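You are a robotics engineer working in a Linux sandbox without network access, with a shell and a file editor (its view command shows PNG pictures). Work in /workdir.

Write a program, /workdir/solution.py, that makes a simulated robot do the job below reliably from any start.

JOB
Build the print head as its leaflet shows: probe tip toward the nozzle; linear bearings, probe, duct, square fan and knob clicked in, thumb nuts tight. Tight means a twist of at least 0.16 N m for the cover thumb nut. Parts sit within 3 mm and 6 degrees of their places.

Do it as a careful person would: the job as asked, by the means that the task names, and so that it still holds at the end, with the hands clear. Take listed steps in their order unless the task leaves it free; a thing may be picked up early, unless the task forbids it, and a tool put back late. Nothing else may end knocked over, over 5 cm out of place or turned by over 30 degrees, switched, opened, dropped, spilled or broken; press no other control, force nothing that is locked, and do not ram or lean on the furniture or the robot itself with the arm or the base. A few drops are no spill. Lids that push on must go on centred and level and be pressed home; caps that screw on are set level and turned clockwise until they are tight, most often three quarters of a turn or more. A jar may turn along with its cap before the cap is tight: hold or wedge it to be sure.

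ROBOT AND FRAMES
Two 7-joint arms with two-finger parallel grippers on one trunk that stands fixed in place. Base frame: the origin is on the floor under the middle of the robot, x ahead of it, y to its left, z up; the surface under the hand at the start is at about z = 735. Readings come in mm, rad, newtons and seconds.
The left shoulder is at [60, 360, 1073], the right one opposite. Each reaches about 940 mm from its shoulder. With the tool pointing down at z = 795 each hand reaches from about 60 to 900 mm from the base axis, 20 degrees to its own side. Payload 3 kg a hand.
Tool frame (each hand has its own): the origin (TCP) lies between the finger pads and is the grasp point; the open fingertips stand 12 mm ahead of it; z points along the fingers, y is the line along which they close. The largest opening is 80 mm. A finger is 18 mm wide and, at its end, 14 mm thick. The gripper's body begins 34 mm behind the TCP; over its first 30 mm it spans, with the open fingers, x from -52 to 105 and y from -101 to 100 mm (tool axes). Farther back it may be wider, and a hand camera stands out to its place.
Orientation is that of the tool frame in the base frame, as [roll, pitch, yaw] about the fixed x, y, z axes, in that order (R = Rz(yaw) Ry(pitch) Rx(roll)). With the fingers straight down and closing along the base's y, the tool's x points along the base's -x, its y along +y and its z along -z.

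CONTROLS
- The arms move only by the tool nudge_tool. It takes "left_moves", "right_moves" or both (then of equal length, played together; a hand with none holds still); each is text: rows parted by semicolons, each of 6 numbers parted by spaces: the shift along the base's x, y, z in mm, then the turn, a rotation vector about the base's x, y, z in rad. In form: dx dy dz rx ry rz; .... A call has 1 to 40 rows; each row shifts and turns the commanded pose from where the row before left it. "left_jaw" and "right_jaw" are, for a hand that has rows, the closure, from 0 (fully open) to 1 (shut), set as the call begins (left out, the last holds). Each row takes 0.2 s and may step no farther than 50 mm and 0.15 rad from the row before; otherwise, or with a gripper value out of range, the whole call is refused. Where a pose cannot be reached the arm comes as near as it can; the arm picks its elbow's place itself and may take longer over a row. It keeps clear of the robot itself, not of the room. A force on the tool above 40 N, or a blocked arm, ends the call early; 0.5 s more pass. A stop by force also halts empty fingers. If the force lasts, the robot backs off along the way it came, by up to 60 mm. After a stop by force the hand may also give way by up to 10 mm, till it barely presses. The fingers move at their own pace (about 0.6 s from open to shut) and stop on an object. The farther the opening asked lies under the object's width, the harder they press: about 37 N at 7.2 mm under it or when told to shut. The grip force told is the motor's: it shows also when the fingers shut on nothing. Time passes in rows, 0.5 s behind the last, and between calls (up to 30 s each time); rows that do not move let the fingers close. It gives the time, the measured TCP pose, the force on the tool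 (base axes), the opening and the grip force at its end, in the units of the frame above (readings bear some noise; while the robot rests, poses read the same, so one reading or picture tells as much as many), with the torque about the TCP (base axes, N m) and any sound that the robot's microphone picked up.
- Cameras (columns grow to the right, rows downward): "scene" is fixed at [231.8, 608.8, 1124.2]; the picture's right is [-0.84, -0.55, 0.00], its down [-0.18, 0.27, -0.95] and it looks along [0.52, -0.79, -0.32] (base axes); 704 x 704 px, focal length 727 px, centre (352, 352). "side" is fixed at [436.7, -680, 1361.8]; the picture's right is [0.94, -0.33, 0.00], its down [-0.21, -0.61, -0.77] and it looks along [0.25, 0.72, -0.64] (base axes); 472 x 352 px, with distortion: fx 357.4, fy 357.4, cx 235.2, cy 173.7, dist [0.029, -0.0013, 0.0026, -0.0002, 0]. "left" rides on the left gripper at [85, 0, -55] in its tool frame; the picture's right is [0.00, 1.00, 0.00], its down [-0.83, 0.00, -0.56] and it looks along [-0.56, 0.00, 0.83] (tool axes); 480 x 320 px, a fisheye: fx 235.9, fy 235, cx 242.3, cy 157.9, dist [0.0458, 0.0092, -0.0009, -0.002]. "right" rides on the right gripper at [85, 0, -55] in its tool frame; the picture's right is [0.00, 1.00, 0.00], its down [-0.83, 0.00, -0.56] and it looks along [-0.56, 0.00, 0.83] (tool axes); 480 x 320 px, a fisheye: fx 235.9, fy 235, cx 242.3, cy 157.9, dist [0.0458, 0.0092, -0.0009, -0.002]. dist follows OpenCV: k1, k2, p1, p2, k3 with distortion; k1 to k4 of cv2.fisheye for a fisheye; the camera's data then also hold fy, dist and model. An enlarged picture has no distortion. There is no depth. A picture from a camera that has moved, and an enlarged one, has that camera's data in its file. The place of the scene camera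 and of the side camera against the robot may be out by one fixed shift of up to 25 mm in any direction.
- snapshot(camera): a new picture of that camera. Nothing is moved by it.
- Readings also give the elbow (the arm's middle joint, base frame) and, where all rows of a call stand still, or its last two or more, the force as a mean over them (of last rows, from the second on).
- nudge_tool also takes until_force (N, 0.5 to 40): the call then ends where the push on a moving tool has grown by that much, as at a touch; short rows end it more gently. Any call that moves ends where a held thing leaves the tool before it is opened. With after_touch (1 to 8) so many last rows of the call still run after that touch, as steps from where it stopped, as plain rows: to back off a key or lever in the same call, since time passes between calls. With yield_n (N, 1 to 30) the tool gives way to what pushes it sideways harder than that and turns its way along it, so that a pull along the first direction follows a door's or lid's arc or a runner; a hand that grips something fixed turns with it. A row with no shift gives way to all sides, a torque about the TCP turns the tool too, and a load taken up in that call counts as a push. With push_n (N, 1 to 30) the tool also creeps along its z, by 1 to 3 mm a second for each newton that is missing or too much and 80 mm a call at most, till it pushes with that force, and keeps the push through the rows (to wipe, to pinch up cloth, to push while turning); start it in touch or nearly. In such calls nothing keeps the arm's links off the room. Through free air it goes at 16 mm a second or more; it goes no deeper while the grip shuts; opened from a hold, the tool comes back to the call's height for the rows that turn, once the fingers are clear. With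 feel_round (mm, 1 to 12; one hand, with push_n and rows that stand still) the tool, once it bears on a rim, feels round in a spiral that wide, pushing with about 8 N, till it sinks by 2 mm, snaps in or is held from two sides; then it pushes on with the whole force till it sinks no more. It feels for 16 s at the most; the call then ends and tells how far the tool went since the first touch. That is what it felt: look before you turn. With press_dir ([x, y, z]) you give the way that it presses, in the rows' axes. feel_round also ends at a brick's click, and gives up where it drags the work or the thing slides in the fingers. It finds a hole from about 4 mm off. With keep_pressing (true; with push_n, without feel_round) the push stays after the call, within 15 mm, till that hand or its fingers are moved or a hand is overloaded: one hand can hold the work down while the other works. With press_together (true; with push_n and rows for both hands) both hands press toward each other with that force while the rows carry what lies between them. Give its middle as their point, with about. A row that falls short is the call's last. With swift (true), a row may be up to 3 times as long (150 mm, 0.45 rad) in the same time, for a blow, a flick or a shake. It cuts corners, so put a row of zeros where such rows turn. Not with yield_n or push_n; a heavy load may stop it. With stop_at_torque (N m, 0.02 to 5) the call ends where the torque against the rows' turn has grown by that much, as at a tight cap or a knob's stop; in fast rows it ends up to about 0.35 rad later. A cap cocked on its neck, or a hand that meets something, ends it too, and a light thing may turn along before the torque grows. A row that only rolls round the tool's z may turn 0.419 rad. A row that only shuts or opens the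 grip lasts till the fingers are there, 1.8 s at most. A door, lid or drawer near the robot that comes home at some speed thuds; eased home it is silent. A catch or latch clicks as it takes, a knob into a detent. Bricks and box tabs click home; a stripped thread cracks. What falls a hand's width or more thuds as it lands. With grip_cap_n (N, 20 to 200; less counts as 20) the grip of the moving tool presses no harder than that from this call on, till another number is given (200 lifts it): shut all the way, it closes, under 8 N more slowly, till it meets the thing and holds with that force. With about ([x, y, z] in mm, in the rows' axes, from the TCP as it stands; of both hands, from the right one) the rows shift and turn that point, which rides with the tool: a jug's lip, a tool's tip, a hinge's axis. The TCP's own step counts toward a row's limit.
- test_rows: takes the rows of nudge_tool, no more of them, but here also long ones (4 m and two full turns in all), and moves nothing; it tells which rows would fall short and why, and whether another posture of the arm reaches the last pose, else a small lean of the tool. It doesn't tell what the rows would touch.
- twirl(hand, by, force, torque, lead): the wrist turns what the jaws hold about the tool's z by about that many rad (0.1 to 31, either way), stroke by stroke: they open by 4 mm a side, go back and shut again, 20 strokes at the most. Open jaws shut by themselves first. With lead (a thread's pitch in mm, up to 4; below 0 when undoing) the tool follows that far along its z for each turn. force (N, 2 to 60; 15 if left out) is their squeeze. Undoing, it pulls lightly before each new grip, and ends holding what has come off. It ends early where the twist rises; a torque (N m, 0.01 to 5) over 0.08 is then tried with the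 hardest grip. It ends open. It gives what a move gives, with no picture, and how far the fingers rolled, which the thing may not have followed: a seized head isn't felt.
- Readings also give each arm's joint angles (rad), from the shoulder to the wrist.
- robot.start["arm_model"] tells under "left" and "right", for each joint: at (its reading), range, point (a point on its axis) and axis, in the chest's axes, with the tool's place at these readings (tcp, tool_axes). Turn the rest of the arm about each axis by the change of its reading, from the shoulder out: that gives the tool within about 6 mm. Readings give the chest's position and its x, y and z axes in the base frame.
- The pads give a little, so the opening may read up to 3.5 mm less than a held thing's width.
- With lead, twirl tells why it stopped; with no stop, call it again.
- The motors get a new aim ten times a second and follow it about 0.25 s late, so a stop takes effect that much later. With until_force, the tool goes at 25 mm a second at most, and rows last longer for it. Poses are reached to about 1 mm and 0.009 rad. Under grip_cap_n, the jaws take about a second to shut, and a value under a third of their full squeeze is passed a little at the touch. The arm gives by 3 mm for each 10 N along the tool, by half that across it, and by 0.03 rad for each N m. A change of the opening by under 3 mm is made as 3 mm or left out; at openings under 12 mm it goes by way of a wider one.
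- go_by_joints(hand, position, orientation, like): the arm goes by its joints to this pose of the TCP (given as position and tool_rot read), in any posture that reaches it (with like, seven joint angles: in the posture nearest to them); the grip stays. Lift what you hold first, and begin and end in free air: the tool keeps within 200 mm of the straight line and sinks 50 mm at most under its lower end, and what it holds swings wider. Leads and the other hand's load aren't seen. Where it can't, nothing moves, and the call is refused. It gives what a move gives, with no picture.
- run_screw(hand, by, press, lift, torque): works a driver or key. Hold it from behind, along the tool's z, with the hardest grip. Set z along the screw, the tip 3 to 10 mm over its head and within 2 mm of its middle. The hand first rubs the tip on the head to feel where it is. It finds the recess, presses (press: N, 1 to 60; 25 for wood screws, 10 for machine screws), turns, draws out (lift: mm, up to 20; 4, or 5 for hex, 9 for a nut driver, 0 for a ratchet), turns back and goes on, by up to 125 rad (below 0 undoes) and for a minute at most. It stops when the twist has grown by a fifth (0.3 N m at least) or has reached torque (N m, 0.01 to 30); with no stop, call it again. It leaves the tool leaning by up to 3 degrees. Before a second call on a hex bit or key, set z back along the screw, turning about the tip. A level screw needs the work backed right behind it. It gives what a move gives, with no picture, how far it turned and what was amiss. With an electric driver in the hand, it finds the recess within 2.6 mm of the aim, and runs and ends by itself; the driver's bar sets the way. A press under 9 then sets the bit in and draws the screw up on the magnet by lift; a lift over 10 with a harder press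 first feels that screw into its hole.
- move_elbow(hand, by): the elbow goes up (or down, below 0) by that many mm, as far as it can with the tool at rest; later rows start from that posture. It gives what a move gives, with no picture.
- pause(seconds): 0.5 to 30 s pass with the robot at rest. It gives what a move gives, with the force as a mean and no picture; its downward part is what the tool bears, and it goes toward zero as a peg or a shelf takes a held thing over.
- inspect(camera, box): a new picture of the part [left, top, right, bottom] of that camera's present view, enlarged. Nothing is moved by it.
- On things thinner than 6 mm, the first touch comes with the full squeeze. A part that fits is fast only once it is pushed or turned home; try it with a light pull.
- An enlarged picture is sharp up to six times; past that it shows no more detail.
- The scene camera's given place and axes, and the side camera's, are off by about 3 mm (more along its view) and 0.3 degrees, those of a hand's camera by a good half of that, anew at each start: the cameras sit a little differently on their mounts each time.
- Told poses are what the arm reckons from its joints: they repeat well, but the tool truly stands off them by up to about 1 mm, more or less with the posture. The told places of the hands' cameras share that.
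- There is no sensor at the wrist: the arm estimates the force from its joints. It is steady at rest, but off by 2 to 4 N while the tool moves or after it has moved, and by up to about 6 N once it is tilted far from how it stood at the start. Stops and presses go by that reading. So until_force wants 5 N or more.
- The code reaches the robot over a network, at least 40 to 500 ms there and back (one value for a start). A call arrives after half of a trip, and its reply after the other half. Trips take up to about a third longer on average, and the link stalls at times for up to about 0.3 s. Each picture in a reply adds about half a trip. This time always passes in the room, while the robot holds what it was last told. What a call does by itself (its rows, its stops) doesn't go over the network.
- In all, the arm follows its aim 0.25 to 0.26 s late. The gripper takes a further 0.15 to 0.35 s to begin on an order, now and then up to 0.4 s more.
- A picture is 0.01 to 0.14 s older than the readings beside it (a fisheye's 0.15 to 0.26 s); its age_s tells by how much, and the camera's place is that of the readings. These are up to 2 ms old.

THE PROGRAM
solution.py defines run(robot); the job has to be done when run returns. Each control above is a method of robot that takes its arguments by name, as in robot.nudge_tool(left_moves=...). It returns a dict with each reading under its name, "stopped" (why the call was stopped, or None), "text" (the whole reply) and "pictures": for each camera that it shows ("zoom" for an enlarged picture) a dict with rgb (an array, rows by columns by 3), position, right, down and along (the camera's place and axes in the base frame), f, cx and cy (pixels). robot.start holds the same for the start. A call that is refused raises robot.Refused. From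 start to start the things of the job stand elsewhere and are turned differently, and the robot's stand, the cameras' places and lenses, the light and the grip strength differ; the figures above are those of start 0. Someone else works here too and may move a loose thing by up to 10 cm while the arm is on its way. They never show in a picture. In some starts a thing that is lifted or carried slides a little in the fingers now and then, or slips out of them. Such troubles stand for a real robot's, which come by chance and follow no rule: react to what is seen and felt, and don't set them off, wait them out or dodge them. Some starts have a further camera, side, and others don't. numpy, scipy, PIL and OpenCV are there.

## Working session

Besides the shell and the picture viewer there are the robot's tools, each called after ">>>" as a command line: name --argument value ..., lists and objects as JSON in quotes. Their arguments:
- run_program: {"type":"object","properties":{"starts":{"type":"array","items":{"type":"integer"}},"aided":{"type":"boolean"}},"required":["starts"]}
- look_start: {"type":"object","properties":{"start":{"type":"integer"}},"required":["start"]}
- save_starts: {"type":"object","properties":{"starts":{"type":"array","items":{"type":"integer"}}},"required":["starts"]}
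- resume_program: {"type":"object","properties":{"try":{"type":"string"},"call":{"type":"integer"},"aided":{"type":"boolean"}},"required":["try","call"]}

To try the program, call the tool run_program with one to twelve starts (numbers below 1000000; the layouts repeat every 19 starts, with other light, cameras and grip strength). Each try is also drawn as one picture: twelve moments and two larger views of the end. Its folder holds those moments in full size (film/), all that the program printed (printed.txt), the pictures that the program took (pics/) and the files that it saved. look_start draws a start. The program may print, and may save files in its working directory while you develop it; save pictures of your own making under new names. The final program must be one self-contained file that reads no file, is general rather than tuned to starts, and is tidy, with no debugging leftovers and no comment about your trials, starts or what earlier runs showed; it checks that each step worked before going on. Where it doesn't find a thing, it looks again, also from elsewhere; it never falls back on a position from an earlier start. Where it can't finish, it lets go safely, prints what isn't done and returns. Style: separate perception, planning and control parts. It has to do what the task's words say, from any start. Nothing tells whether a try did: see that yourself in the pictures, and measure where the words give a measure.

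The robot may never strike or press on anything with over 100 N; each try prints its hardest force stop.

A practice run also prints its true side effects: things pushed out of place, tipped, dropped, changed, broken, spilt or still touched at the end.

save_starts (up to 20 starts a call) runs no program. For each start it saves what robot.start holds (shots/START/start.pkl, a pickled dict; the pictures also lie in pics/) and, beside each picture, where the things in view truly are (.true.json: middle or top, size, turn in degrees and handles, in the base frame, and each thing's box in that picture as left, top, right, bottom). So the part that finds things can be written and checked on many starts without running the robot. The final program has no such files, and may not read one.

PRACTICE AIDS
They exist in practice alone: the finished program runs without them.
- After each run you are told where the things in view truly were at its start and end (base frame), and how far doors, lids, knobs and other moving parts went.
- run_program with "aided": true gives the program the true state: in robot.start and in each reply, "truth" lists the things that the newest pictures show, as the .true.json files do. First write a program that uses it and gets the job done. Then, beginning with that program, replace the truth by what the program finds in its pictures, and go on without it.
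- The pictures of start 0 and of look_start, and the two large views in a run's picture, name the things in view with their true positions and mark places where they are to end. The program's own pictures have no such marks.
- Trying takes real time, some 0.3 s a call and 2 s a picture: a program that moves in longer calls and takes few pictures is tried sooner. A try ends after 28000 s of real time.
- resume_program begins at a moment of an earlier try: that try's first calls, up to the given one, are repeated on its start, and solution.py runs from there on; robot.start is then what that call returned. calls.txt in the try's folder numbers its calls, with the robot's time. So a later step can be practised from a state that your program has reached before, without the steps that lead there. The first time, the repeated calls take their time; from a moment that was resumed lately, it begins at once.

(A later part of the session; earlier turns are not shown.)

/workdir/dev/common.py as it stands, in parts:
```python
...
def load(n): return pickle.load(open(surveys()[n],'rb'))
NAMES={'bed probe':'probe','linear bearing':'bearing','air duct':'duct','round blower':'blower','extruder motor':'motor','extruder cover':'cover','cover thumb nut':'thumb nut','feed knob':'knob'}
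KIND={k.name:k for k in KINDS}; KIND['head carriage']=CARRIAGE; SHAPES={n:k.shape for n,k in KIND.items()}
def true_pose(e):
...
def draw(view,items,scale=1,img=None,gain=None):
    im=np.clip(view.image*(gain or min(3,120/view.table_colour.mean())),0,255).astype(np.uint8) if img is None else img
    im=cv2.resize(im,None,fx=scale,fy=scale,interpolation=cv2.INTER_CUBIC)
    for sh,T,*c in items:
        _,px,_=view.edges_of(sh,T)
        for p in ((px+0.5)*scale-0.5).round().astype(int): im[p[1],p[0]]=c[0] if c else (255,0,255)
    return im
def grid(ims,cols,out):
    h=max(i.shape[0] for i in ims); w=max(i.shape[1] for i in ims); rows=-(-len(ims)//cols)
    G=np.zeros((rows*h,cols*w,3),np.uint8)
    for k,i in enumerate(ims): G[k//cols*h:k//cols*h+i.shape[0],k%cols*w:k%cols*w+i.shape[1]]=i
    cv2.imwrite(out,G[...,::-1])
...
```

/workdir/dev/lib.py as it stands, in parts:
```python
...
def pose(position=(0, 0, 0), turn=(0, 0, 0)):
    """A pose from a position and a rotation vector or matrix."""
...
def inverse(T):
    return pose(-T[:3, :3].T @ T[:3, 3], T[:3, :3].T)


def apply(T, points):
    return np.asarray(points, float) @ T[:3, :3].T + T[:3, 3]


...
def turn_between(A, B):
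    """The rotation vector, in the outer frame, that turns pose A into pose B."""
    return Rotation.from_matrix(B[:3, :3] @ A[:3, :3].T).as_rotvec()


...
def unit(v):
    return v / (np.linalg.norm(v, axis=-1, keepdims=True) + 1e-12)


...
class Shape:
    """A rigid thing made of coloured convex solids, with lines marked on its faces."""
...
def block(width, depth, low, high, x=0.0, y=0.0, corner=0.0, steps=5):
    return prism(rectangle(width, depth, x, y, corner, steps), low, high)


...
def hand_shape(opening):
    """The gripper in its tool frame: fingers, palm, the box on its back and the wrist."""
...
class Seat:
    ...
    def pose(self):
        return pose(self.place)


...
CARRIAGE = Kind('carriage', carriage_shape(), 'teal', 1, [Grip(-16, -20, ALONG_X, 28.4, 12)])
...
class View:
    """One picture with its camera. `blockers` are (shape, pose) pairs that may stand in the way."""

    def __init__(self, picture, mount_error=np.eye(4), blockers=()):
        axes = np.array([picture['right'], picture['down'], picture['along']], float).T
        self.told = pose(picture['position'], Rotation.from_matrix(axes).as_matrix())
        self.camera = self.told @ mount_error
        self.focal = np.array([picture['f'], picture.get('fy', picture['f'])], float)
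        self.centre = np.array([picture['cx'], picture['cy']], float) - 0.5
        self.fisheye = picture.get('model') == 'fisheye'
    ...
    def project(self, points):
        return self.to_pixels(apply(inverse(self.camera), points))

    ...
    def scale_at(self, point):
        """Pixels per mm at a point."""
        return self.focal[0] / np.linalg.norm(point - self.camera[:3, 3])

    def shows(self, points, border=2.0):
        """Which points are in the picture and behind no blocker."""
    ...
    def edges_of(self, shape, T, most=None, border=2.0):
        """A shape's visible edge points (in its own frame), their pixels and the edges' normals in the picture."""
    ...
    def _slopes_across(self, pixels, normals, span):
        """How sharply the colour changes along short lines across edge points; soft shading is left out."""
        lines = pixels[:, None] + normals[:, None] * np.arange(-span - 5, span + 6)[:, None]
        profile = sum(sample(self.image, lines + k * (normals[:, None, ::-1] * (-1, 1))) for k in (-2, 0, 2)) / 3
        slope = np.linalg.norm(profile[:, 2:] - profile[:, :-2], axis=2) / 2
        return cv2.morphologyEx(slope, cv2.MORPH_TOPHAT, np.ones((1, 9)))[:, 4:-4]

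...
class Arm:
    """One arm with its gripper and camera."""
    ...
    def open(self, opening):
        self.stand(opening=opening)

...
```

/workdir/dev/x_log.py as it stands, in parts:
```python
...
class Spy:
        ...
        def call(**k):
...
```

```bash
cd /workdir
cat >> dev/common.py <<'EOF'
KIND['carriage']=CARRIAGE
def logged(run): return pickle.load(open(glob.glob('/workdir/runs/%s*/log.pkl'%run)[0],'rb'))
def mkview(d,err=None):
    v=View(d['pic'],d['err'] if err is None else err,[(KIND[n].shape if isinstance(n,str) else hand_shape(n),T) for n,T in d['blockers']]); return v
def d6(A,B):
    D=inverse(A)@B; return '%s %s'%(D[:3,3],np.degrees(turn_between(np.eye(4),D)).round(1))
def bold(view,items,z=2):
    im=draw(view,[],z)
    for i,(sh,T) in enumerate(items):
        for p in ((view.edges_of(sh,T)[1]+0.5)*z-0.5).round().astype(int): im[p[1]:p[1]+2,p[0]:p[0]+2]=[(255,0,255),(255,255,0)][min(i,1)]
    return im
EOF
cd dev; cat > t10.py <<'EOF'
from common import *
L=logged('010'); ims=[]
def pads(w): return Shape([(block(18,10,-7,11,0,s*(w/2+5.7)),'black') for s in (-1,1)],spacing=0.6)
for e,w in ((L[0],25.7),(L[9],52)):
    v=mkview(e['views'][2]); v.blockers=[]; v.image=255*(v.image/255)**0.6*0.6; ims.append(bold(v,[(pads(w),e['t3'])]))
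grid(ims,2,'../pics/o1.png')
EOF
python3 t10.py; python3 -c "
import pickle; print(pickle.load(open('/workdir/data/hand.pkl','rb')))" | cut -c1-900
```

```text
[(80.0, array([449.7, 150.5, 949.8]), array([[-9.99996732e-01, -1.59383794e-03, -1.99905189e-03],
       [-1.59264973e-03,  9.99998554e-01, -5.95838107e-04],
       [ 1.99999867e-03, -5.92652370e-04, -9.99997824e-01]]), {'position': array([ 364.3,  149.6, 1004.4]), 'right': array([-1.4e-03,  1.0e+00,  2.0e-04]), 'down': array([0.8265, 0.0011, 0.5628]), 'along': array([ 0.5628,  0.001 , -0.8265]), 'f': 731.2, 'cx': -177.0, 'cy': -110.9, 'age_s': 0.169, 'rgb': array([[[ 89,  85,  83],
        [ 92,  87,  86],
        [ 94,  89,  88],
        ...,
        [167, 142, 116],
        [164, 138, 113],
        [165, 138, 114]],

       [[ 92,  88,  86],
        [ 94,  90,  87],
        [ 94,  88,  86],
        ...,
        [164, 139, 113],
        [164, 139, 114],
        [164, 138, 114]],

       [[ 95,  90,  88],
        [ 94,  89,  87],
        [ 93,  89,  85],
        ...,
        [166, 141, 115],
        [166, 140, 115],
        [167, 141, 116]],

       ...,

       [[106,  97,  89],
        [106,  98,  90],
        [107,  99,  91],
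        ...,
        [ 96,  89,  83],
        [ 96,  89,  83],
        [ 96,  88,  83]],

       [[105,  96,  89],
        [106,  98,  91],
        [107,  99,  91],
        ...,
        [ 95,  89,  82],
        [ 97,  89,  82],
        [ 94,  89,  81]],

       [[108,  99,  92],
        [107,  99,  91],
        [106,  99,  90],
        ...,
        [ 95,  88,  81],
        [ 95,  88,  81],
        [ 95,  88,  81]]], shape=(480, 480, 3), dtype=uint8)}), (80.0, array([449.7, 150.5, 949.8]), array([[-9.99996732e-01, -1.59383794e-03, -1.99905189e-03],
       [-1.59264973e-03,  9.99998554e-01, -5.95838107e-04],
       [ 1.99999867e-03, -5.92652370e-04, -9.99997824e-01]]), {'position': array([ 364.3,  149.7, 1004.4]), 'right': array([-1.5e-03,  1.0e+00,  2.0e-04]), 'down': array([0.8265, 0.0011, 0.5629]), 'along': array([ 0.5629,  0.001 , -0.8265]), 'f': 732.9, 'cx': 645.9, 'cy': -112.5, 'age_s': 0.173, 'rgb': array([[[ 96,  92,  89],
        [ 95,  91,  88],
        [ 96,  92,  89],
        ...,
        [149,  52,  38],
        [161,  80,  50],
        [172, 105,  61]],

       [[ 96,  92,  89],
        [ 95,  91,  88],
        [ 96,  92,  89],
        ...,
        [146,  43,  35],
        [151,  59,  40],
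        [157,  75,  47]],

       [[ 96,  92,  89],
        [ 95,  91,  89],
        [ 96,  92,  90],
        ...,
        [144,  34,  34],
        [143,  39,  33],
        [144,  45,  35]],

       ...,

       [[126, 117, 111],
        [131, 121, 115],
        [133, 123, 116],
        ...,
        [127, 119, 107],
        [127, 117, 105],
        [126, 117, 106]],

       [[132, 120, 114],
        [133, 122, 116],
        [133, 123, 115],
        ...,
        [126, 119, 107],
        [126, 118, 106],
        [125, 116, 105]],

       [[131, 121, 115],
        [131, 120, 113],
        [132, 122, 115],
        ...,
        [124, 117, 105],
        [125, 118, 106],
        [123, 115, 104]]], shape=(480, 480, 3), dtype=uint8)}), (80.0, array([449.7, 150.5, 949.8]), array([[-9.99996732e-01, -1.59383794e-03, -1.99905189e-03],
       [-1.59264973e-03,  9.99998554e-01, -5.95838107e-04],
       [ 1.99999867e-03, -5.92652370e-04, -9.99997824e-01]]), {'position': array([ 364.3,  149.6, 1004.5]), 'right': array([-1.4e-03,  1.0e+00,  2.0e-04]), 'down': array([0.8265, 0.0011, 0.5629]), 'along': array([ 0.5629,  0.001 , -0.8265]), 'f': 278.2, 'cx': 236.2, 'cy': 147.7, 'age_s': 0.188, 'rgb': array([[[ 92,  88,  87],
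        [ 88,  87,  85],
        [ 87,  86,  83],
        ...,
        [169, 137,  99],
        [167, 137,  98],
        [165, 136,  98]],

       [[ 87,  86,  84],
        [ 85,  84,  83],
        [ 86,  84,  83],
        ...,
        [169, 137, 100],
        [167, 136,  98],
        [165, 135,  97]],

       [[ 81,  80,  79],
        [ 82,  79,  79],
        [ 84,  82,  82],
        ...,
        [169, 137, 100],
        [167, 136,  98],
        [165, 133,  96]],

       ...,

       [[ 87,  81,  76],
        [ 89,  84,  78],
        [ 89,  83,  79],
        ...,
        [111, 103,  97],
        [110, 103,  96],
        [110, 102,  96]],

       [[ 87,  81,  76],
        [ 89,  83,  78],
        [ 89,  83,  78],
        ...,
        [111, 104,  97],
        [111, 103,  96],
        [110, 101,  96]],

       [[ 89,  82,  78],
        [ 90,  83,  78],
        [ 89,  84,  79],
        ...,
        [112, 104,  99],
        [112, 104,  98],
        [113, 104,  99]]], shape=(480, 480, 3), dtype=uint8)}), (48.0, array([449.7, 150.5, 949.8]), array([[-9.99996732e-01, -1.59383794e-03, -1.99905189e-03],
       [-1.59264973e-03,  9.99998554e-01, -5.95838107e-04],
       [ 1.99999867e-03, -5.92652370e-04, -9.99997824e-01]]), {'position': array([ 364.3,  149.6, 1004.5]), 'right': array([-1.4e-03,  1.0e+00,  2.0e-04]), 'down': array([0.8265, 0.0011, 0.5629]), 'along': array([ 0.5629,  0.0009, -0.8265]), 'f': 760.4, 'cx': -52.7, 'cy': -121.3, 'age_s': 0.172, 'rgb': array([[[123,  61,  63],
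        [133,  58,  59],
        [152,  61,  63],
        ...,
        [153, 129, 102],
        [152, 126, 100],
        [152, 127, 101]],

       [[124,  81,  81],
        [133,  74,  74],
        [145,  66,  67],
        ...,
        [153, 128, 101],
        [153, 128, 101],
        [152, 127, 100]],

       [[114,  87,  86],
        [125,  83,  82],
        [136,  74,  74],
        ...,
        [153, 129, 101],
        [155, 130, 103],
        [153, 129, 102]],

       ...,

       [[108,  99,  92],
        [108,  99,  90],
        [107,  98,  90],
        ...,
        [101,  95,  90],
        [101,  96,  91],
        [101,  95,  91]],

       [[109, 101,  93],
        [108, 100,  92],
        [108,  99,  92],
        ...,
        [101,  95,  89],
        [100,  95,  89],
        [100,  94,  89]],

       [[110, 101,  94],
        [109, 101,  92],
        [108,  99,  91],
        ...,
        [100,  95,  89],
        [100,  94,  89],
        [102,  98,  92]]], shape=(480, 480, 3), dtype=uint8)}), (48.0, array([449.7, 150.5, 949.8]), array([[-9.99996732e-01, -1.59383794e-03, -1.99905189e-03],
       [-1.59264973e-03,  9.99998554e-01, -5.95838107e-04],
       [ 1.99999867e-03, -5.92652370e-04, -9.99997824e-01]]), {'position': array([ 364.3,  149.7, 1004.4]), 'right': array([-1.4e-03,  1.0e+00,  2.0e-04]), 'down': array([0.8265, 0.0011, 0.5629]), 'along': array([ 0.5629,  0.001 , -0.8265]), 'f': 757.2, 'cx': 517.8, 'cy': -120.8, 'age_s': 0.177, 'rgb': array([[[110, 106, 100],
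        [109, 104, 101],
        [110, 106, 102],
        ...,
        [100,  95,  94],
        [101,  95,  94],
        [ 99,  94,  93]],

       [[110, 104, 100],
        [109, 104, 101],
        [110, 104, 101],
        ...,
        [102,  96,  93],
        [101,  95,  94],
        [ 98,  94,  92]],

       [[109, 104, 101],
        [108, 103,  99],
        [108, 103, 100],
        ...,
        [102,  98,  95],
        [101,  96,  94],
        [100,  96,  94]],

       ...,

       [[ 87,  83,  78],
        [ 90,  87,  81],
        [ 91,  86,  81],
        ...,
        [146, 136, 122],
        [148, 137, 124],
        [148, 136, 123]],

       [[ 86,  83,  78],
        [ 89,  86,  80],
        [ 90,  85,  81],
        ...,
        [147, 135, 121],
        [149, 137, 123],
        [149, 137, 124]],

       [[ 86,  84,  78],
        [ 89,  85,  80],
        [ 90,  85,  80],
        ...,
        [145, 133, 120],
        [147, 136, 123],
        [146, 136, 122]]], shape=(480, 480, 3), dtype=uint8)}), (48.0, array([449.7, 150.5, 949.8]), array([[-9.99996732e-01, -1.59383794e-03, -1.99905189e-03],
       [-1.59264973e-03,  9.99998554e-01, -5.95838107e-04],
       [ 1.99999867e-03, -5.92652370e-04, -9.99997824e-01]]), {'position': array([ 364.3,  149.7, 1004.5]), 'right': array([-1.4e-03,  1.0e+00,  2.0e-04]), 'down': array([0.8265, 0.0011, 0.5629]), 'along': array([ 0.5629,  0.001 , -0.8265]), 'f': 394.3, 'cx': 235.7, 'cy': 84.3, 'age_s': 0.168, 'rgb': array([[[ 17,  74,  62],
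        [  5,  65,  52],
        [  0,  62,  51],
        ...,
        [136, 107,  78],
        [145, 116,  85],
        [149, 120,  87]],

       [[ 23,  81,  69],
        [ 10,  69,  58],
        [  2,  64,  54],
        ...,
        [138, 110,  79],
        [145, 117,  84],
        [150, 122,  87]],

       [[ 31,  91,  78],
        [ 16,  75,  63],
        [  3,  65,  54],
        ...,
        [139, 112,  80],
        [146, 118,  84],
        [150, 123,  87]],

       ...,

       [[ 91,  83,  79],
        [ 89,  82,  77],
        [ 88,  82,  77],
        ...,
        [122, 113, 107],
        [123, 115, 107],
        [125, 115, 107]],

       [[ 90,  83,  79],
        [ 89,  83,  78],
        [ 90,  84,  79],
        ...,
        [123, 113, 107],
        [121, 112, 106],
        [121, 112, 105]],

       [[ 90,  83,  78],
        [ 91,  85,  80],
        [ 90,  85,  79],
        ...,
        [124, 114, 107],
        [122, 114, 107],
        [122, 114, 107]]], shape=(480, 480, 3), dtype=uint8)}), (20.0, array([449.7, 150.5, 949.8]), array([[-9.99996732e-01, -1.59383794e-03, -1.99905189e-03],
       [-1.59264973e-03,  9.99998554e-01, -5.95838107e-04],
       [ 1.99999867e-03, -5.92652370e-04, -9.99997824e-01]]), {'position': array([ 364.3,  149.6, 1004.4]), 'right': array([-1.4e-03,  1.0e+00,  2.0e-04]), 'down': array([0.8265, 0.0011, 0.5629]), 'along': array([ 0.5629,  0.0009, -0.8265]), 'f': 770.0, 'cx': 69.6, 'cy': -122.9, 'age_s': 0.176, 'rgb': array([[[ 90,  86,  84],
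        [ 89,  84,  83],
        [ 88,  83,  83],
        ...,
        [164, 139, 113],
        [166, 141, 114],
        [167, 141, 114]],

       [[ 91,  87,  85],
        [ 89,  84,  84],
        [ 90,  85,  85],
        ...,
        [164, 140, 113],
        [165, 140, 112],
        [165, 139, 113]],

       [[ 90,  85,  85],
        [ 89,  85,  84],
        [ 91,  87,  86],
        ...,
        [165, 141, 114],
        [165, 140, 114],
        [165, 138, 113]],

       ...,

       [[122,  40,  18],
        [116,  39,  20],
        [107,  42,  24],
        ...,
        [113, 108, 104],
        [113, 107, 103],
        [113, 108, 102]],

       [[120,  40,  20],
        [112,  41,  22],
        [101,  44,  28],
        ...,
        [115, 109, 105],
        [115, 110, 104],
        [115, 111, 104]],

       [[117,  39,  19],
        [110,  40,  23],
        [ 99,  48,  33],
        ...,
        [115, 109, 104],
        [114, 108, 103],
        [116, 111, 105]]], shape=(480, 480, 3), dtype=uint8)}), (20.0, array([449.7, 150.5, 949.8]), array([[-9.99996732e-01, -1.59383794e-03, -1.99905189e-03],
       [-1.59264973e-03,  9.99998554e-01, -5.95838107e-04],
       [ 1.99999867e-03, -5.92652370e-04, -9.99997824e-01]]), {'position': array([ 364.3,  149.7, 1004.5]), 'right': array([-1.4e-03,  1.0e+00,  2.0e-04]), 'down': array([0.8265, 0.0011, 0.5629]), 'along': array([ 0.5629,  0.001 , -0.8265]), 'f': 773.9, 'cx': 395.0, 'cy': -123.4, 'age_s': 0.177, 'rgb': array([[[156, 146, 135],
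        [195, 186, 173],
        [216, 205, 190],
        ...,
        [ 43,  15,   0],
        [ 47,  20,   0],
        [ 52,  26,   3]],

       [[137, 129, 120],
        [176, 167, 155],
        [193, 184, 169],
        ...,
        [ 59,  36,   7],
        [ 82,  60,  28],
        [100,  80,  46]],

       [[104,  99,  91],
        [131, 125, 116],
        [140, 133, 123],
        ...,
        [109,  90,  47],
        [143, 125,  79],
        [169, 152, 105]],

       ...,

       [[ 87,  82,  77],
        [ 87,  83,  79],
        [ 87,  83,  79],
        ...,
        [107,  99,  92],
        [107, 100,  93],
        [108, 100,  94]],

       [[ 86,  82,  77],
        [ 86,  83,  78],
        [ 86,  82,  77],
        ...,
        [109, 100,  93],
        [109, 101,  94],
        [110, 102,  95]],

       [[ 87,  82,  77],
        [ 87,  82,  77],
        [ 86,  81,  76],
        ...,
        [107, 100,  92],
        [109, 101,  94],
        [109, 101,  94]]], shape=(480, 480, 3), dtype=uint8)}), (20.0, array([449.7, 150.5, 949.8]), array([[-9.99996732e-01, -1.59383794e-03, -1.99905189e-03],
       [-1.59264973e-03,  9.99998554e-01, -5.95838107e-04],
       [ 1.99999867e-03, -5.92652370e-04, -9.99997824e-01]]), {'position': array([ 364.3,  149.7, 1004.4]), 'right': array([-1.4e-03,  1.0e+00,  2.0e-04]), 'down': array([0.8265, 0.0011, 0.5629]), 'along': array([ 0.5629,  0.001 , -0.8265]), 'f': 578.7, 'cx': 234.3, 'cy': -19.1, 'age_s': 0.158, 'rgb': array([[[  2,  58,  47],
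        [  3,  60,  48],
        [  2,  59,  47],
        ...,
        [107, 102, 101],
        [108, 103, 103],
        [108, 103, 102]],

       [[ 11,  72,  59],
        [ 12,  71,  59],
        [ 12,  72,  59],
        ...,
        [108, 103, 102],
        [109, 103, 103],
        [108, 102, 102]],

       [[ 18,  84,  71],
        [ 20,  85,  72],
        [ 22,  87,  73],
        ...,
        [109, 103, 102],
        [109, 103, 103],
        [109, 103, 103]],

       ...,

       [[ 99,  91,  86],
        [100,  93,  88],
        [ 99,  93,  87],
        ...,
        [114, 106,  98],
        [114, 108, 100],
        [115, 108, 101]],

       [[101,  94,  88],
        [101,  94,  88],
        [101,  95,  88],
        ...,
        [114, 106,  99],
        [115, 108,  99],
        [115, 108,  99]],

       [[100,  94,  88],
        [102,  95,  89],
        [102,  95,  90],
        ...,
        [114, 107, 100],
        [115, 108, 100],
        [114, 106,  99]]], shape=(480, 480, 3), dtype=uint8)}), (0.0, array([449.6, 150.5, 949.8]), array([[-9.99996732e-01, -1.59383794e-03, -1.99905189e-03],
       [-1.59264973e-03,  9.99998554e-01, -5.95838107e-04],
       [ 1.99999867e-03, -5.92652370e-04, -9.99997824e-01]]), {'position': array([ 364.3,  149.6, 1004.5]), 'right': array([-1.4e-03,  1.0e+00,  2.0e-04]), 'down': array([0.8265, 0.0011, 0.5629]), 'along': array([ 0.5629,  0.0009, -0.8265]), 'f': 786.6, 'cx': 164.1, 'cy': -125.5, 'age_s': 0.156, 'rgb': array([[[157,  37,  42],
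        [157,  38,  42],
        [158,  40,  44],
        ...,
        [122, 115, 112],
        [123, 115, 113],
        [123, 116, 114]],

       [[156,  37,  43],
        [157,  38,  42],
        [157,  39,  43],
        ...,
        [122, 114, 113],
        [122, 113, 112],
        [121, 114, 112]],

       [[157,  38,  43],
        [157,  38,  43],
        [158,  40,  44],
        ...,
        [121, 114, 112],
        [121, 112, 111],
        [119, 111, 110]],

       ...,

       [[ 94,  89,  83],
        [ 94,  89,  83],
        [ 94,  88,  84],
        ...,
        [105,  97,  87],
        [107,  98,  88],
        [108,  98,  88]],

       [[ 93,  89,  83],
        [ 95,  90,  85],
        [ 95,  90,  85],
        ...,
        [106,  98,  89],
        [106,  98,  89],
        [107,  98,  88]],

       [[ 93,  88,  83],
        [ 95,  89,  85],
        [ 95,  89,  85],
        ...,
        [106,  97,  87],
        [107,  98,  88],
        [107,  98,  88]]], shape=(480, 480, 3), dtype=uint8)}), (0.0, array([449.6, 150.5, 949.8]), array([[-9.99996732e-01, -1.59383794e-03, -1.99905189e-03],
       [-1.59264973e-03,  9.99998554e-01, -5.95838107e-04],
       [ 1.99999867e-03, -5.92652370e-04, -9.99997824e-01]]), {'position': array([ 364.3,  149.7, 1004.4]), 'right': array([-1.4e-03,  1.0e+00,  2.0e-04]), 'down': array([0.8265, 0.0011, 0.5629]), 'along': array([ 0.5629,  0.001 , -0.8265]), 'f': 789.3, 'cx': 301.8, 'cy': -125.9, 'age_s': 0.16, 'rgb': array([[[ 79,  76,  74],
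        [ 79,  76,  75],
        [ 78,  74,  73],
        ...,
        [ 96,  93,  91],
        [ 98,  95,  92],
        [ 99,  96,  92]],

       [[ 80,  76,  75],
        [ 81,  76,  76],
        [ 78,  75,  74],
        ...,
        [ 97,  93,  91],
        [ 99,  94,  92],
        [ 99,  93,  91]],

       [[ 76,  71,  71],
        [ 79,  74,  73],
        [ 79,  75,  74],
        ...,
        [ 96,  91,  90],
        [ 98,  93,  92],
        [100,  94,  92]],

       ...,

       [[ 98,  94,  89],
        [ 98,  95,  89],
        [ 99,  94,  90],
        ...,
        [105,  98,  92],
        [106,  98,  92],
        [104,  98,  93]],

       [[ 97,  93,  88],
        [ 97,  93,  87],
        [ 97,  93,  88],
        ...,
        [106, 100,  93],
        [105,  97,  92],
        [105,  98,  93]],

       [[ 97,  94,  89],
        [ 97,  92,  88],
        [ 97,  92,  88],
        ...,
        [106, 100,  93],
        [104,  98,  92],
        [103,  96,  90]]], shape=(480, 480, 3), dtype=uint8)}), (0.0, array([449.6, 150.5, 949.8]), array([[-9.99996732e-01, -1.59383794e-03, -1.99905189e-03],
       [-1.59264973e-03,  9.99998554e-01, -5.95838107e-04],
       [ 1.99999867e-03, -5.92652370e-04, -9.99997824e-01]]), {'position': array([ 364.3,  149.7, 1004.5]), 'right': array([-1.4e-03,  1.0e+00,  2.0e-04]), 'down': array([0.8265, 0.0011, 0.5629]), 'along': array([ 0.5629,  0.001 , -0.8265]), 'f': 800.4, 'cx': 232.9, 'cy': -127.7, 'age_s': 0.161, 'rgb': array([[[77, 72, 71],
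        [77, 72, 71],
        [76, 73, 71],
        ...,
        [94, 89, 89],
        [93, 88, 87],
        [91, 87, 85]],

       [[77, 73, 72],
        [78, 74, 74],
        [77, 74, 73],
        ...,
        [95, 91, 89],
        [93, 89, 88],
        [92, 88, 87]],

       [[77, 73, 73],
        [78, 74, 74],
        [77, 74, 73],
        ...,
        [94, 89, 87],
        [93, 87, 86],
        [92, 88, 87]],

       ...,

       [[84, 81, 77],
        [83, 80, 75],
        [85, 80, 76],
        ...,
        [91, 87, 82],
        [93, 88, 83],
        [94, 89, 85]],

       [[84, 80, 75],
        [84, 79, 74],
        [85, 80, 74],
        ...,
        [93, 88, 83],
        [94, 89, 84],
        [94, 89, 86]],

       [[81, 76, 72],
        [84, 79, 73],
        [85, 81, 75],
        ...,
        [95, 91, 85],
        [93, 89, 84],
        [92, 88, 84]]], shape=(480, 480, 3), dtype=uint8)}), (40, array([480.5, 150.3, 950.2]), array([[-9.99996732e-01, -1.59383794e-03, -1.99905189e-03],
       [-1.59264973e-03,  9.99998554e-01, -5.95838107e-04],
       [ 1.99999867e-03, -5.92652370e-04, -9.99997824e-01]]), {'position': array([ 480.1, -236.4,  958.3]), 'right': array([-1.    ,  0.0024, -0.0027]), 'down': array([-0.0026,  0.0711,  0.9975]), 'along': array([ 0.0025,  0.9975, -0.0711]), 'f': 674.5, 'cx': 237.3, 'cy': 124.7, 'age_s': 0.219, 'rgb': array([[[82, 62, 47],
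        [82, 59, 45],
        [82, 59, 44],
        ...,
        [45, 43, 37],
        [44, 43, 38],
        [47, 46, 41]],

       [[81, 60, 44],
        [83, 61, 44],
        [84, 61, 45],
        ...,
        [44, 43, 37],
        [45, 43, 38],
        [46, 44, 38]],

       [[81, 60, 44],
        [82, 61, 44],
        [81, 60, 44],
        ...,
        [46, 46, 40],
        [44, 43, 37],
        [44, 42, 37]],

       ...,

       [[87, 84, 80],
        [89, 86, 81],
        [88, 85, 80],
        ...,
        [66, 68, 66],
        [70, 71, 70],
        [70, 71, 70]],

       [[88, 85, 81],
        [88, 85, 81],
        [87, 85, 80],
        ...,
        [56, 58, 57],
        [63, 64, 63],
        [63, 65, 64]],

       [[90, 89, 84],
        [89, 87, 82],
        [85, 84, 78],
        ...,
        [47, 50, 49],
        [55, 55, 54],
        [56, 57, 55]]], shape=(480, 480, 3), dtype=uint8)}), (40, array([480.5, 150.3, 950.2]), array([[-9.99996732e-01, -1.59383794e-03, -1.99905189e-03],
       [-1.59264973e-03,  9.99998554e-01, -5.95838107e-04],
       [ 1.99999867e-03, -5.92652370e-04, -9.99997824e-01]]), {'position': array([ 480.2, -236.4,  958.3]), 'right': array([-1.    ,  0.0023, -0.0027]), 'down': array([-0.0025,  0.0712,  0.9975]), 'along': array([ 0.0025,  0.9975, -0.0712]), 'f': 1627.8, 'cx': 235.1, 'cy': 78.9, 'age_s': 0.23, 'rgb': array([[[71, 60, 43],
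        [73, 61, 46],
        [71, 59, 44],
        ...,
        [ 5,  6,  4],
        [ 5,  5,  3],
        [ 7,  5,  5]],

       [[71, 61, 46],
        [73, 62, 47],
        [73, 61, 46],
        ...,
        [ 4,  6,  3],
        [ 4,  4,  2],
        [ 5,  5,  3]],

       [[76, 63, 51],
        [76, 64, 49],
        [76, 62, 47],
        ...,
        [ 8, 11,  7],
        [10, 11,  8],
        [12, 14, 10]],

       ...,

       [[44, 43, 44],
        [41, 40, 41],
        [40, 39, 40],
        ...,
        [84, 79, 75],
        [82, 78, 73],
        [83, 79, 73]],

       [[43, 42, 43],
        [41, 41, 41],
        [40, 40, 40],
        ...,
        [83, 79, 74],
        [84, 81, 76],
        [84, 80, 74]],

       [[42, 38, 40],
        [42, 40, 41],
        [41, 41, 41],
        ...,
        [84, 79, 74],
        [86, 82, 77],
        [85, 82, 76]]], shape=(480, 480, 3), dtype=uint8)}), (40, array([480.1, 150.1, 949.9]), array([[-6.96997470e-01,  7.17069101e-01, -2.53604221e-03],
       [ 7.17070796e-01,  6.97000264e-01,  3.24064412e-04],
       [ 1.99999867e-03, -1.59264973e-03, -9.99996732e-01]]), {'position': array([ 480.1, -236.3,  958.3]), 'right': array([-1.    ,  0.0022, -0.0027]), 'down': array([-0.0026,  0.0712,  0.9975]), 'along': array([ 0.0023,  0.9975, -0.0712]), 'f': 674.5, 'cx': 237.3, 'cy': 124.7, 'age_s': 0.221, 'rgb': array([[[62, 45, 32],
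        [65, 46, 35],
        [62, 43, 32],
        ...,
        [35, 32, 29],
        [38, 36, 33],
        [38, 36, 32]],

       [[62, 45, 32],
        [63, 44, 33],
        [61, 43, 32],
        ...,
        [36, 34, 30],
        [36, 34, 30],
        [33, 35, 27]],

       [[63, 45, 32],
        [61, 43, 30],
        [61, 44, 32],
        ...,
        [34, 32, 28],
        [36, 34, 29],
        [33, 34, 27]],

       ...,

       [[66, 64, 59],
        [65, 63, 59],
        [64, 64, 60],
        ...,
        [48, 50, 49],
        [50, 51, 51],
        [54, 55, 54]],

       [[69, 66, 63],
        [67, 65, 61],
        [66, 64, 61],
        ...,
        [45, 46, 45],
        [48, 48, 47],
        [52, 52, 49]],

       [[68, 65, 63],
        [68, 66, 63],
        [65, 64, 60],
        ...,
        [34, 34, 34],
        [43, 43, 40],
        [45, 46, 42]]], shape=(480, 480, 3), dtype=uint8)}), (40, array([480.1, 150.1, 949.9]), array([[-6.96997470e-01,  7.17069101e-01, -2.53604221e-03],
       [ 7.17070796e-01,  6.97000264e-01,  3.24064412e-04],
       [ 1.99999867e-03, -1.59264973e-03, -9.99996732e-01]]), {'position': array([ 480.1, -236.3,  958.3]), 'right': array([-1.    ,  0.0022, -0.0027]), 'down': array([-0.0026,  0.0712,  0.9975]), 'along': array([ 0.0023,  0.9975, -0.0712]), 'f': 1648.4, 'cx': 231.1, 'cy': 76.9, 'age_s': 0.216, 'rgb': array([[[ 56,  49,  34],
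        [ 56,  46,  33],
        [ 57,  45,  33],
        ...,
        [ 11,  15,  10],
        [ 10,  15,   9],
        [ 10,  15,   9]],

       [[ 55,  45,  32],
        [ 57,  46,  33],
        [ 59,  48,  34],
        ...,
        [ 24,  28,  21],
        [ 22,  27,  21],
        [ 20,  25,  20]],

       [[ 59,  50,  35],
        [ 60,  49,  35],
        [ 59,  49,  35],
        ...,
        [ 29,  35,  28],
        [ 28,  35,  27],
        [ 26,  34,  26]],

       ...,

       [[229, 228, 229],
        [208, 205, 207],
        [166, 163, 164],
        ...,
        [207, 202, 203],
        [208, 203, 204],
        [208, 203, 203]],

       [[229, 226, 230],
        [207, 204, 207],
        [163, 159, 161],
        ...,
        [207, 204, 204],
        [208, 205, 205],
        [208, 205, 204]],

       [[229, 227, 228],
        [209, 205, 207],
        [162, 159, 161],
        ...,
        [211, 207, 206],
        [212, 209, 208],
        [210, 206, 206]]], shape=(480, 480, 3), dtype=uint8)}), (40, array([480.3, 150.2, 950.1]), array([[ 0.00179632,  0.99999195, -0.00358905],
       [ 0.99999639, -0.00178913,  0.00200644],
       [ 0.002     , -0.00359264, -0.99999155]]), {'position': array([ 480.1, -236.3,  958.3]), 'right': array([-1.    ,  0.0022, -0.0027]), 'down': array([-0.0026,  0.0712,  0.9975]), 'along': array([ 0.0024,  0.9975, -0.0712]), 'f': 674.5, 'cx': 237.3, 'cy': 124.7, 'age_s': 0.204, 'rgb': array([[[78, 57, 42],
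        [75, 56, 40],
        [73, 52, 38],
        ...,
        [41, 38, 35],
        [44, 42, 38],
        [42, 41, 38]],

       [[77, 55, 40],
        [76, 56, 40],
        [75, 53, 39],
        ...,
        [42, 39, 35],
        [45, 43, 39],
        [43, 42, 38]],

       [[76, 56, 41],
        [75, 54, 39],
        [73, 52, 37],
        ...,
        [44, 44, 38],
        [44, 43, 37],
        [40, 40, 35]],

       ...,

       [[84, 84, 79],
        [83, 80, 76],
        [84, 82, 77],
        ...,
        [67, 68, 67],
        [67, 68, 68],
        [65, 67, 67]],

       [[84, 84, 77],
        [83, 80, 74],
        [84, 81, 76],
        ...,
        [60, 60, 59],
        [63, 63, 62],
        [63, 63, 64]],

       [[84, 83, 76],
        [85, 82, 75],
        [84, 82, 76],
        ...,
        [49, 48, 48],
        [55, 54, 55],
        [57, 56, 57]]], shape=(480, 480, 3), dtype=uint8)}), (40, array([480.3, 150.2, 950.1]), array([[ 0.00179632,  0.99999195, -0.00358905],
       [ 0.99999639, -0.00178913,  0.00200644],
       [ 0.002     , -0.00359264, -0.99999155]]), {'position': array([ 480.1, -236.3,  958.3]), 'right': array([-1.    ,  0.0022, -0.0027]), 'down': array([-0.0026,  0.0712,  0.9975]), 'along': array([ 0.0023,  0.9975, -0.0712]), 'f': 1648.4, 'cx': 231.1, 'cy': 76.9, 'age_s': 0.229, 'rgb': array([[[ 71,  57,  44],
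        [ 74,  62,  47],
        [ 75,  62,  45],
        ...,
        [ 18,  23,  17],
        [ 18,  22,  15],
        [ 21,  27,  20]],

       [[ 72,  62,  46],
        [ 76,  64,  47],
        [ 76,  63,  47],
        ...,
        [ 25,  32,  25],
        [ 28,  33,  26],
        [ 27,  36,  27]],

       [[ 76,  64,  48],
        [ 77,  64,  48],
        [ 78,  65,  48],
        ...,
        [ 35,  45,  36],
        [ 36,  43,  36],
        [ 37,  45,  37]],

       ...,

       [[183, 176, 177],
        [183, 177, 178],
        [184, 178, 179],
        ...,
        [172, 170, 167],
        [174, 172, 168],
        [169, 169, 165]],

       [[184, 178, 178],
        [184, 178, 178],
        [185, 179, 180],
        ...,
        [172, 169, 166],
        [172, 170, 166],
        [172, 170, 167]],

       [[188, 182, 181],
        [186, 181, 179],
        [186, 180, 179],
        ...,
        [175, 174, 168],
        [172, 171, 167],
        [171, 171, 166]]], shape=(480, 480, 3), dtype=uint8)})]
```

View /workdir/pics/o1.png

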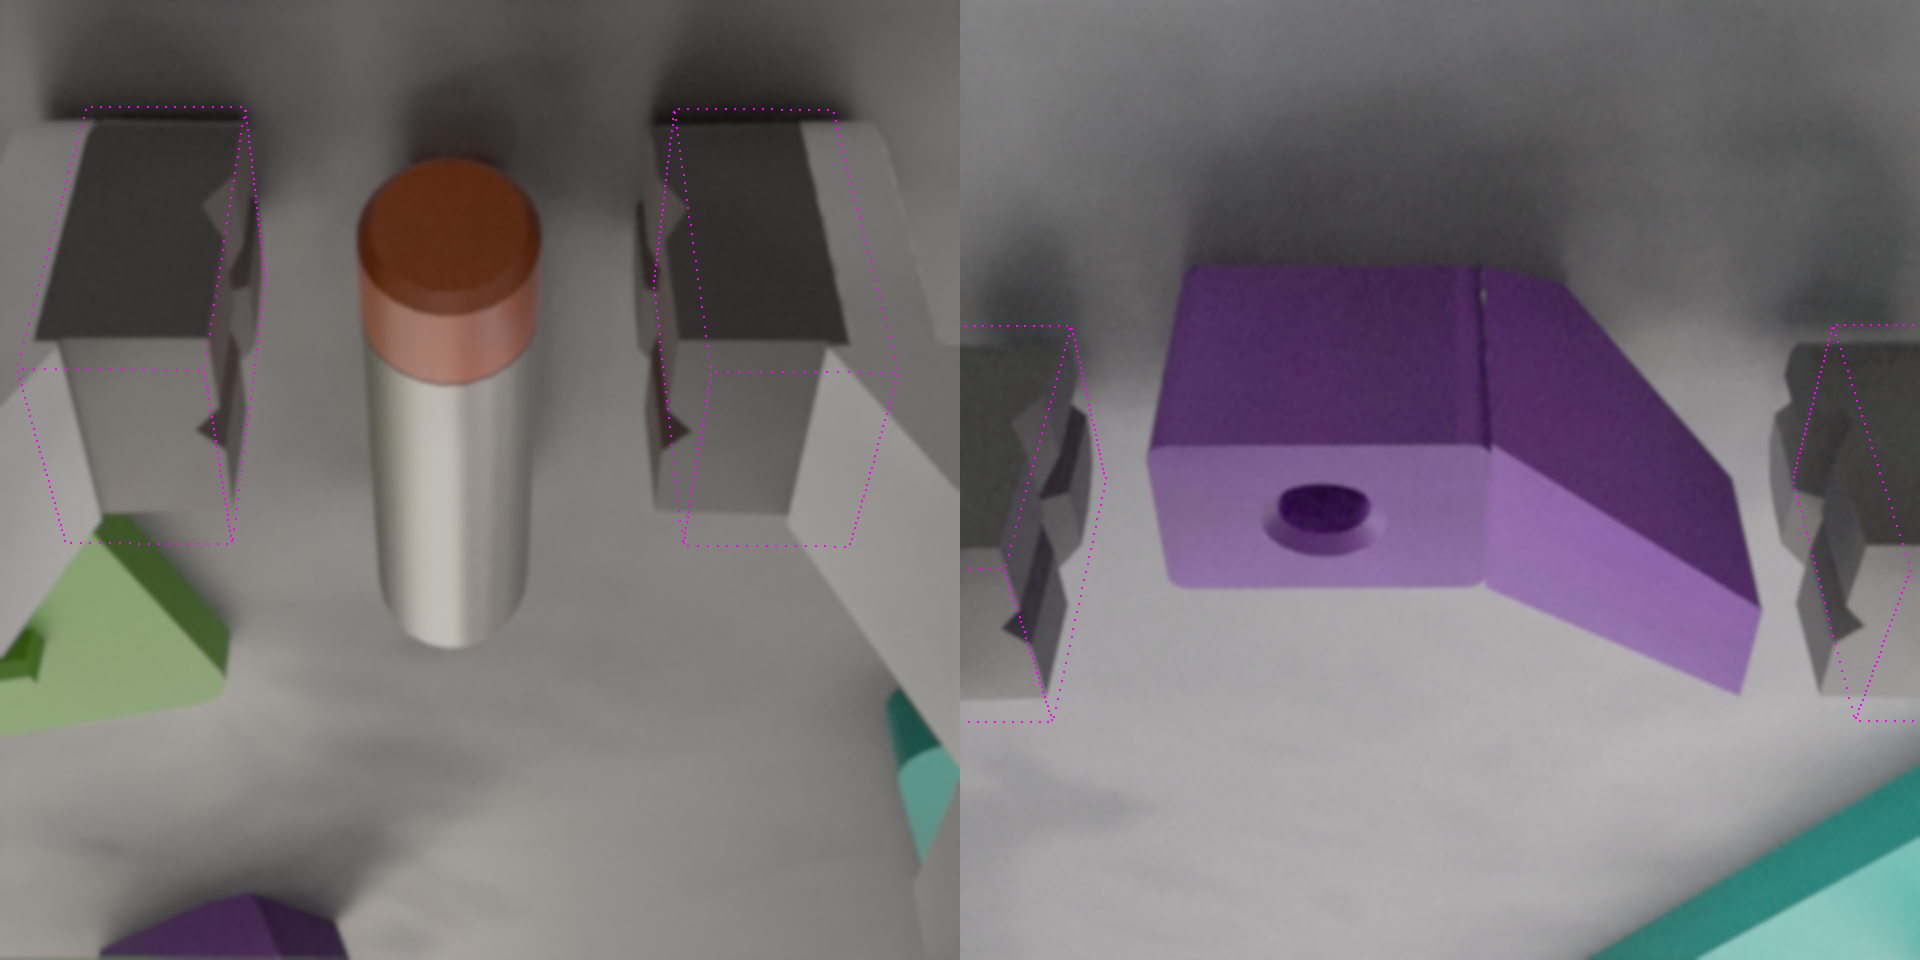

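```bash
cd /workdir/dev; cat > t11.py <<'EOF'
from common import *
from scipy.optimize import least_squares
H=pickle.load(open('../data/hand.pkl','rb'))[:9]
E0=logged('010')[0]['views'][0]['err']
def lines(p,w):
    a,z0,z1,i,o=p; L=[]
    for s in (-1,1):
        y=lambda u: s*(w/2+u)
        L+=[((a,y(i+1),z0),(a,y(o-2),z0)),((-a,y(i+1),z0),(-a,y(o-2),z0)),((a,y(i+1),z1),(a,y(o-1),z1)),((a,y(o),z0+1),(a,y(o),z1-1)),((a,y(i),z0+.5),(a,y(i),z0+5)),((a-.5,y(i),z0),(a-5,y(i),z0)),((-a+.5,y(i),z0),(-a+5,y(i),z0))]
    L=np.array(L); t=np.linspace(0,1,10)[None,:,None]
    return (L[:,:1]+t*(L[:,1:]-L[:,:1])).reshape(-1,3),np.repeat(unit(L[:,1]-L[:,0]),10,0)
x=np.array([8.7,-5.3,10.2,0.1,9.3, 0,-0.9,0]); 
vs=[View(h[3],E0) for h in H]
for span in (9,7,5,4,3):
    M=[]
    for v,h in zip(vs,H):
        T=pose(h[1],h[2])@pose(x[5:]); P,t=lines(x[:5],h[0]); px=v.project(apply(T,P)); n=unit(v.project(apply(T,P+.1*t))-px)[:,::-1]*(1,-1)
        sl=v._slopes_across(px,n,span); k=sl[:,1:-1].argmax(1)+1; r=np.arange(len(k)); b,a_,c=sl[r,k-1],sl[r,k],sl[r,k+1]
        off=k-span+np.clip(.5*(b-c)/np.minimum(b-2*a_+c,-1e-6),-1,1); M.append((px+n*off[:,None],n*((a_>2)&v.shows(apply(T,P),12))[:,None]/v.scale_at(T[:3,3])))
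    f=lambda x: np.r_[np.concatenate([((v.project(apply(pose(h[1],h[2])@pose(x[5:]),lines(x[:5],h[0])[0]))-m[0])*m[1]).sum(1) for v,h,m in zip(vs,H,M)]),x[7]*10]
    x=least_squares(f,x,loss='cauchy',f_scale=0.1).x; r=f(x)[:-1].reshape(9,14,10)
print(x); r[r==0]=np.nan
import warnings; warnings.simplefilter('ignore'); print(np.nanmedian(r,2)[[0,1,2,5,8]])
EOF
python3 t11.py
```

```text
[ 8.99 -4.84  9.97 -0.04  9.37  0.14 -0.71 -0.  ]
[[  nan   nan   nan   nan   nan   nan   nan  0.05  0.01 -0.05 -0.09 -0.02  0.01 -0.03]
 [ 0.13  0.19  0.18 -0.11 -0.01 -0.11  0.03   nan   nan   nan   nan   nan   nan   nan]
 [-0.    0.03 -0.02 -0.01 -0.07  0.02 -0.08  0.14  0.18  0.2  -0.16  0.01 -0.05  0.04]
 [ 0.    0.05 -0.03  0.    0.01 -0.03  0.15  0.1   0.15  0.12  0.    0.12 -0.11  0.07]
 [ 0.07 -0.52 -0.   -0.    0.02 -0.18  0.06 -0.03 -0.03 -0.03  0.06  0.17 -0.03  0.04]]
```

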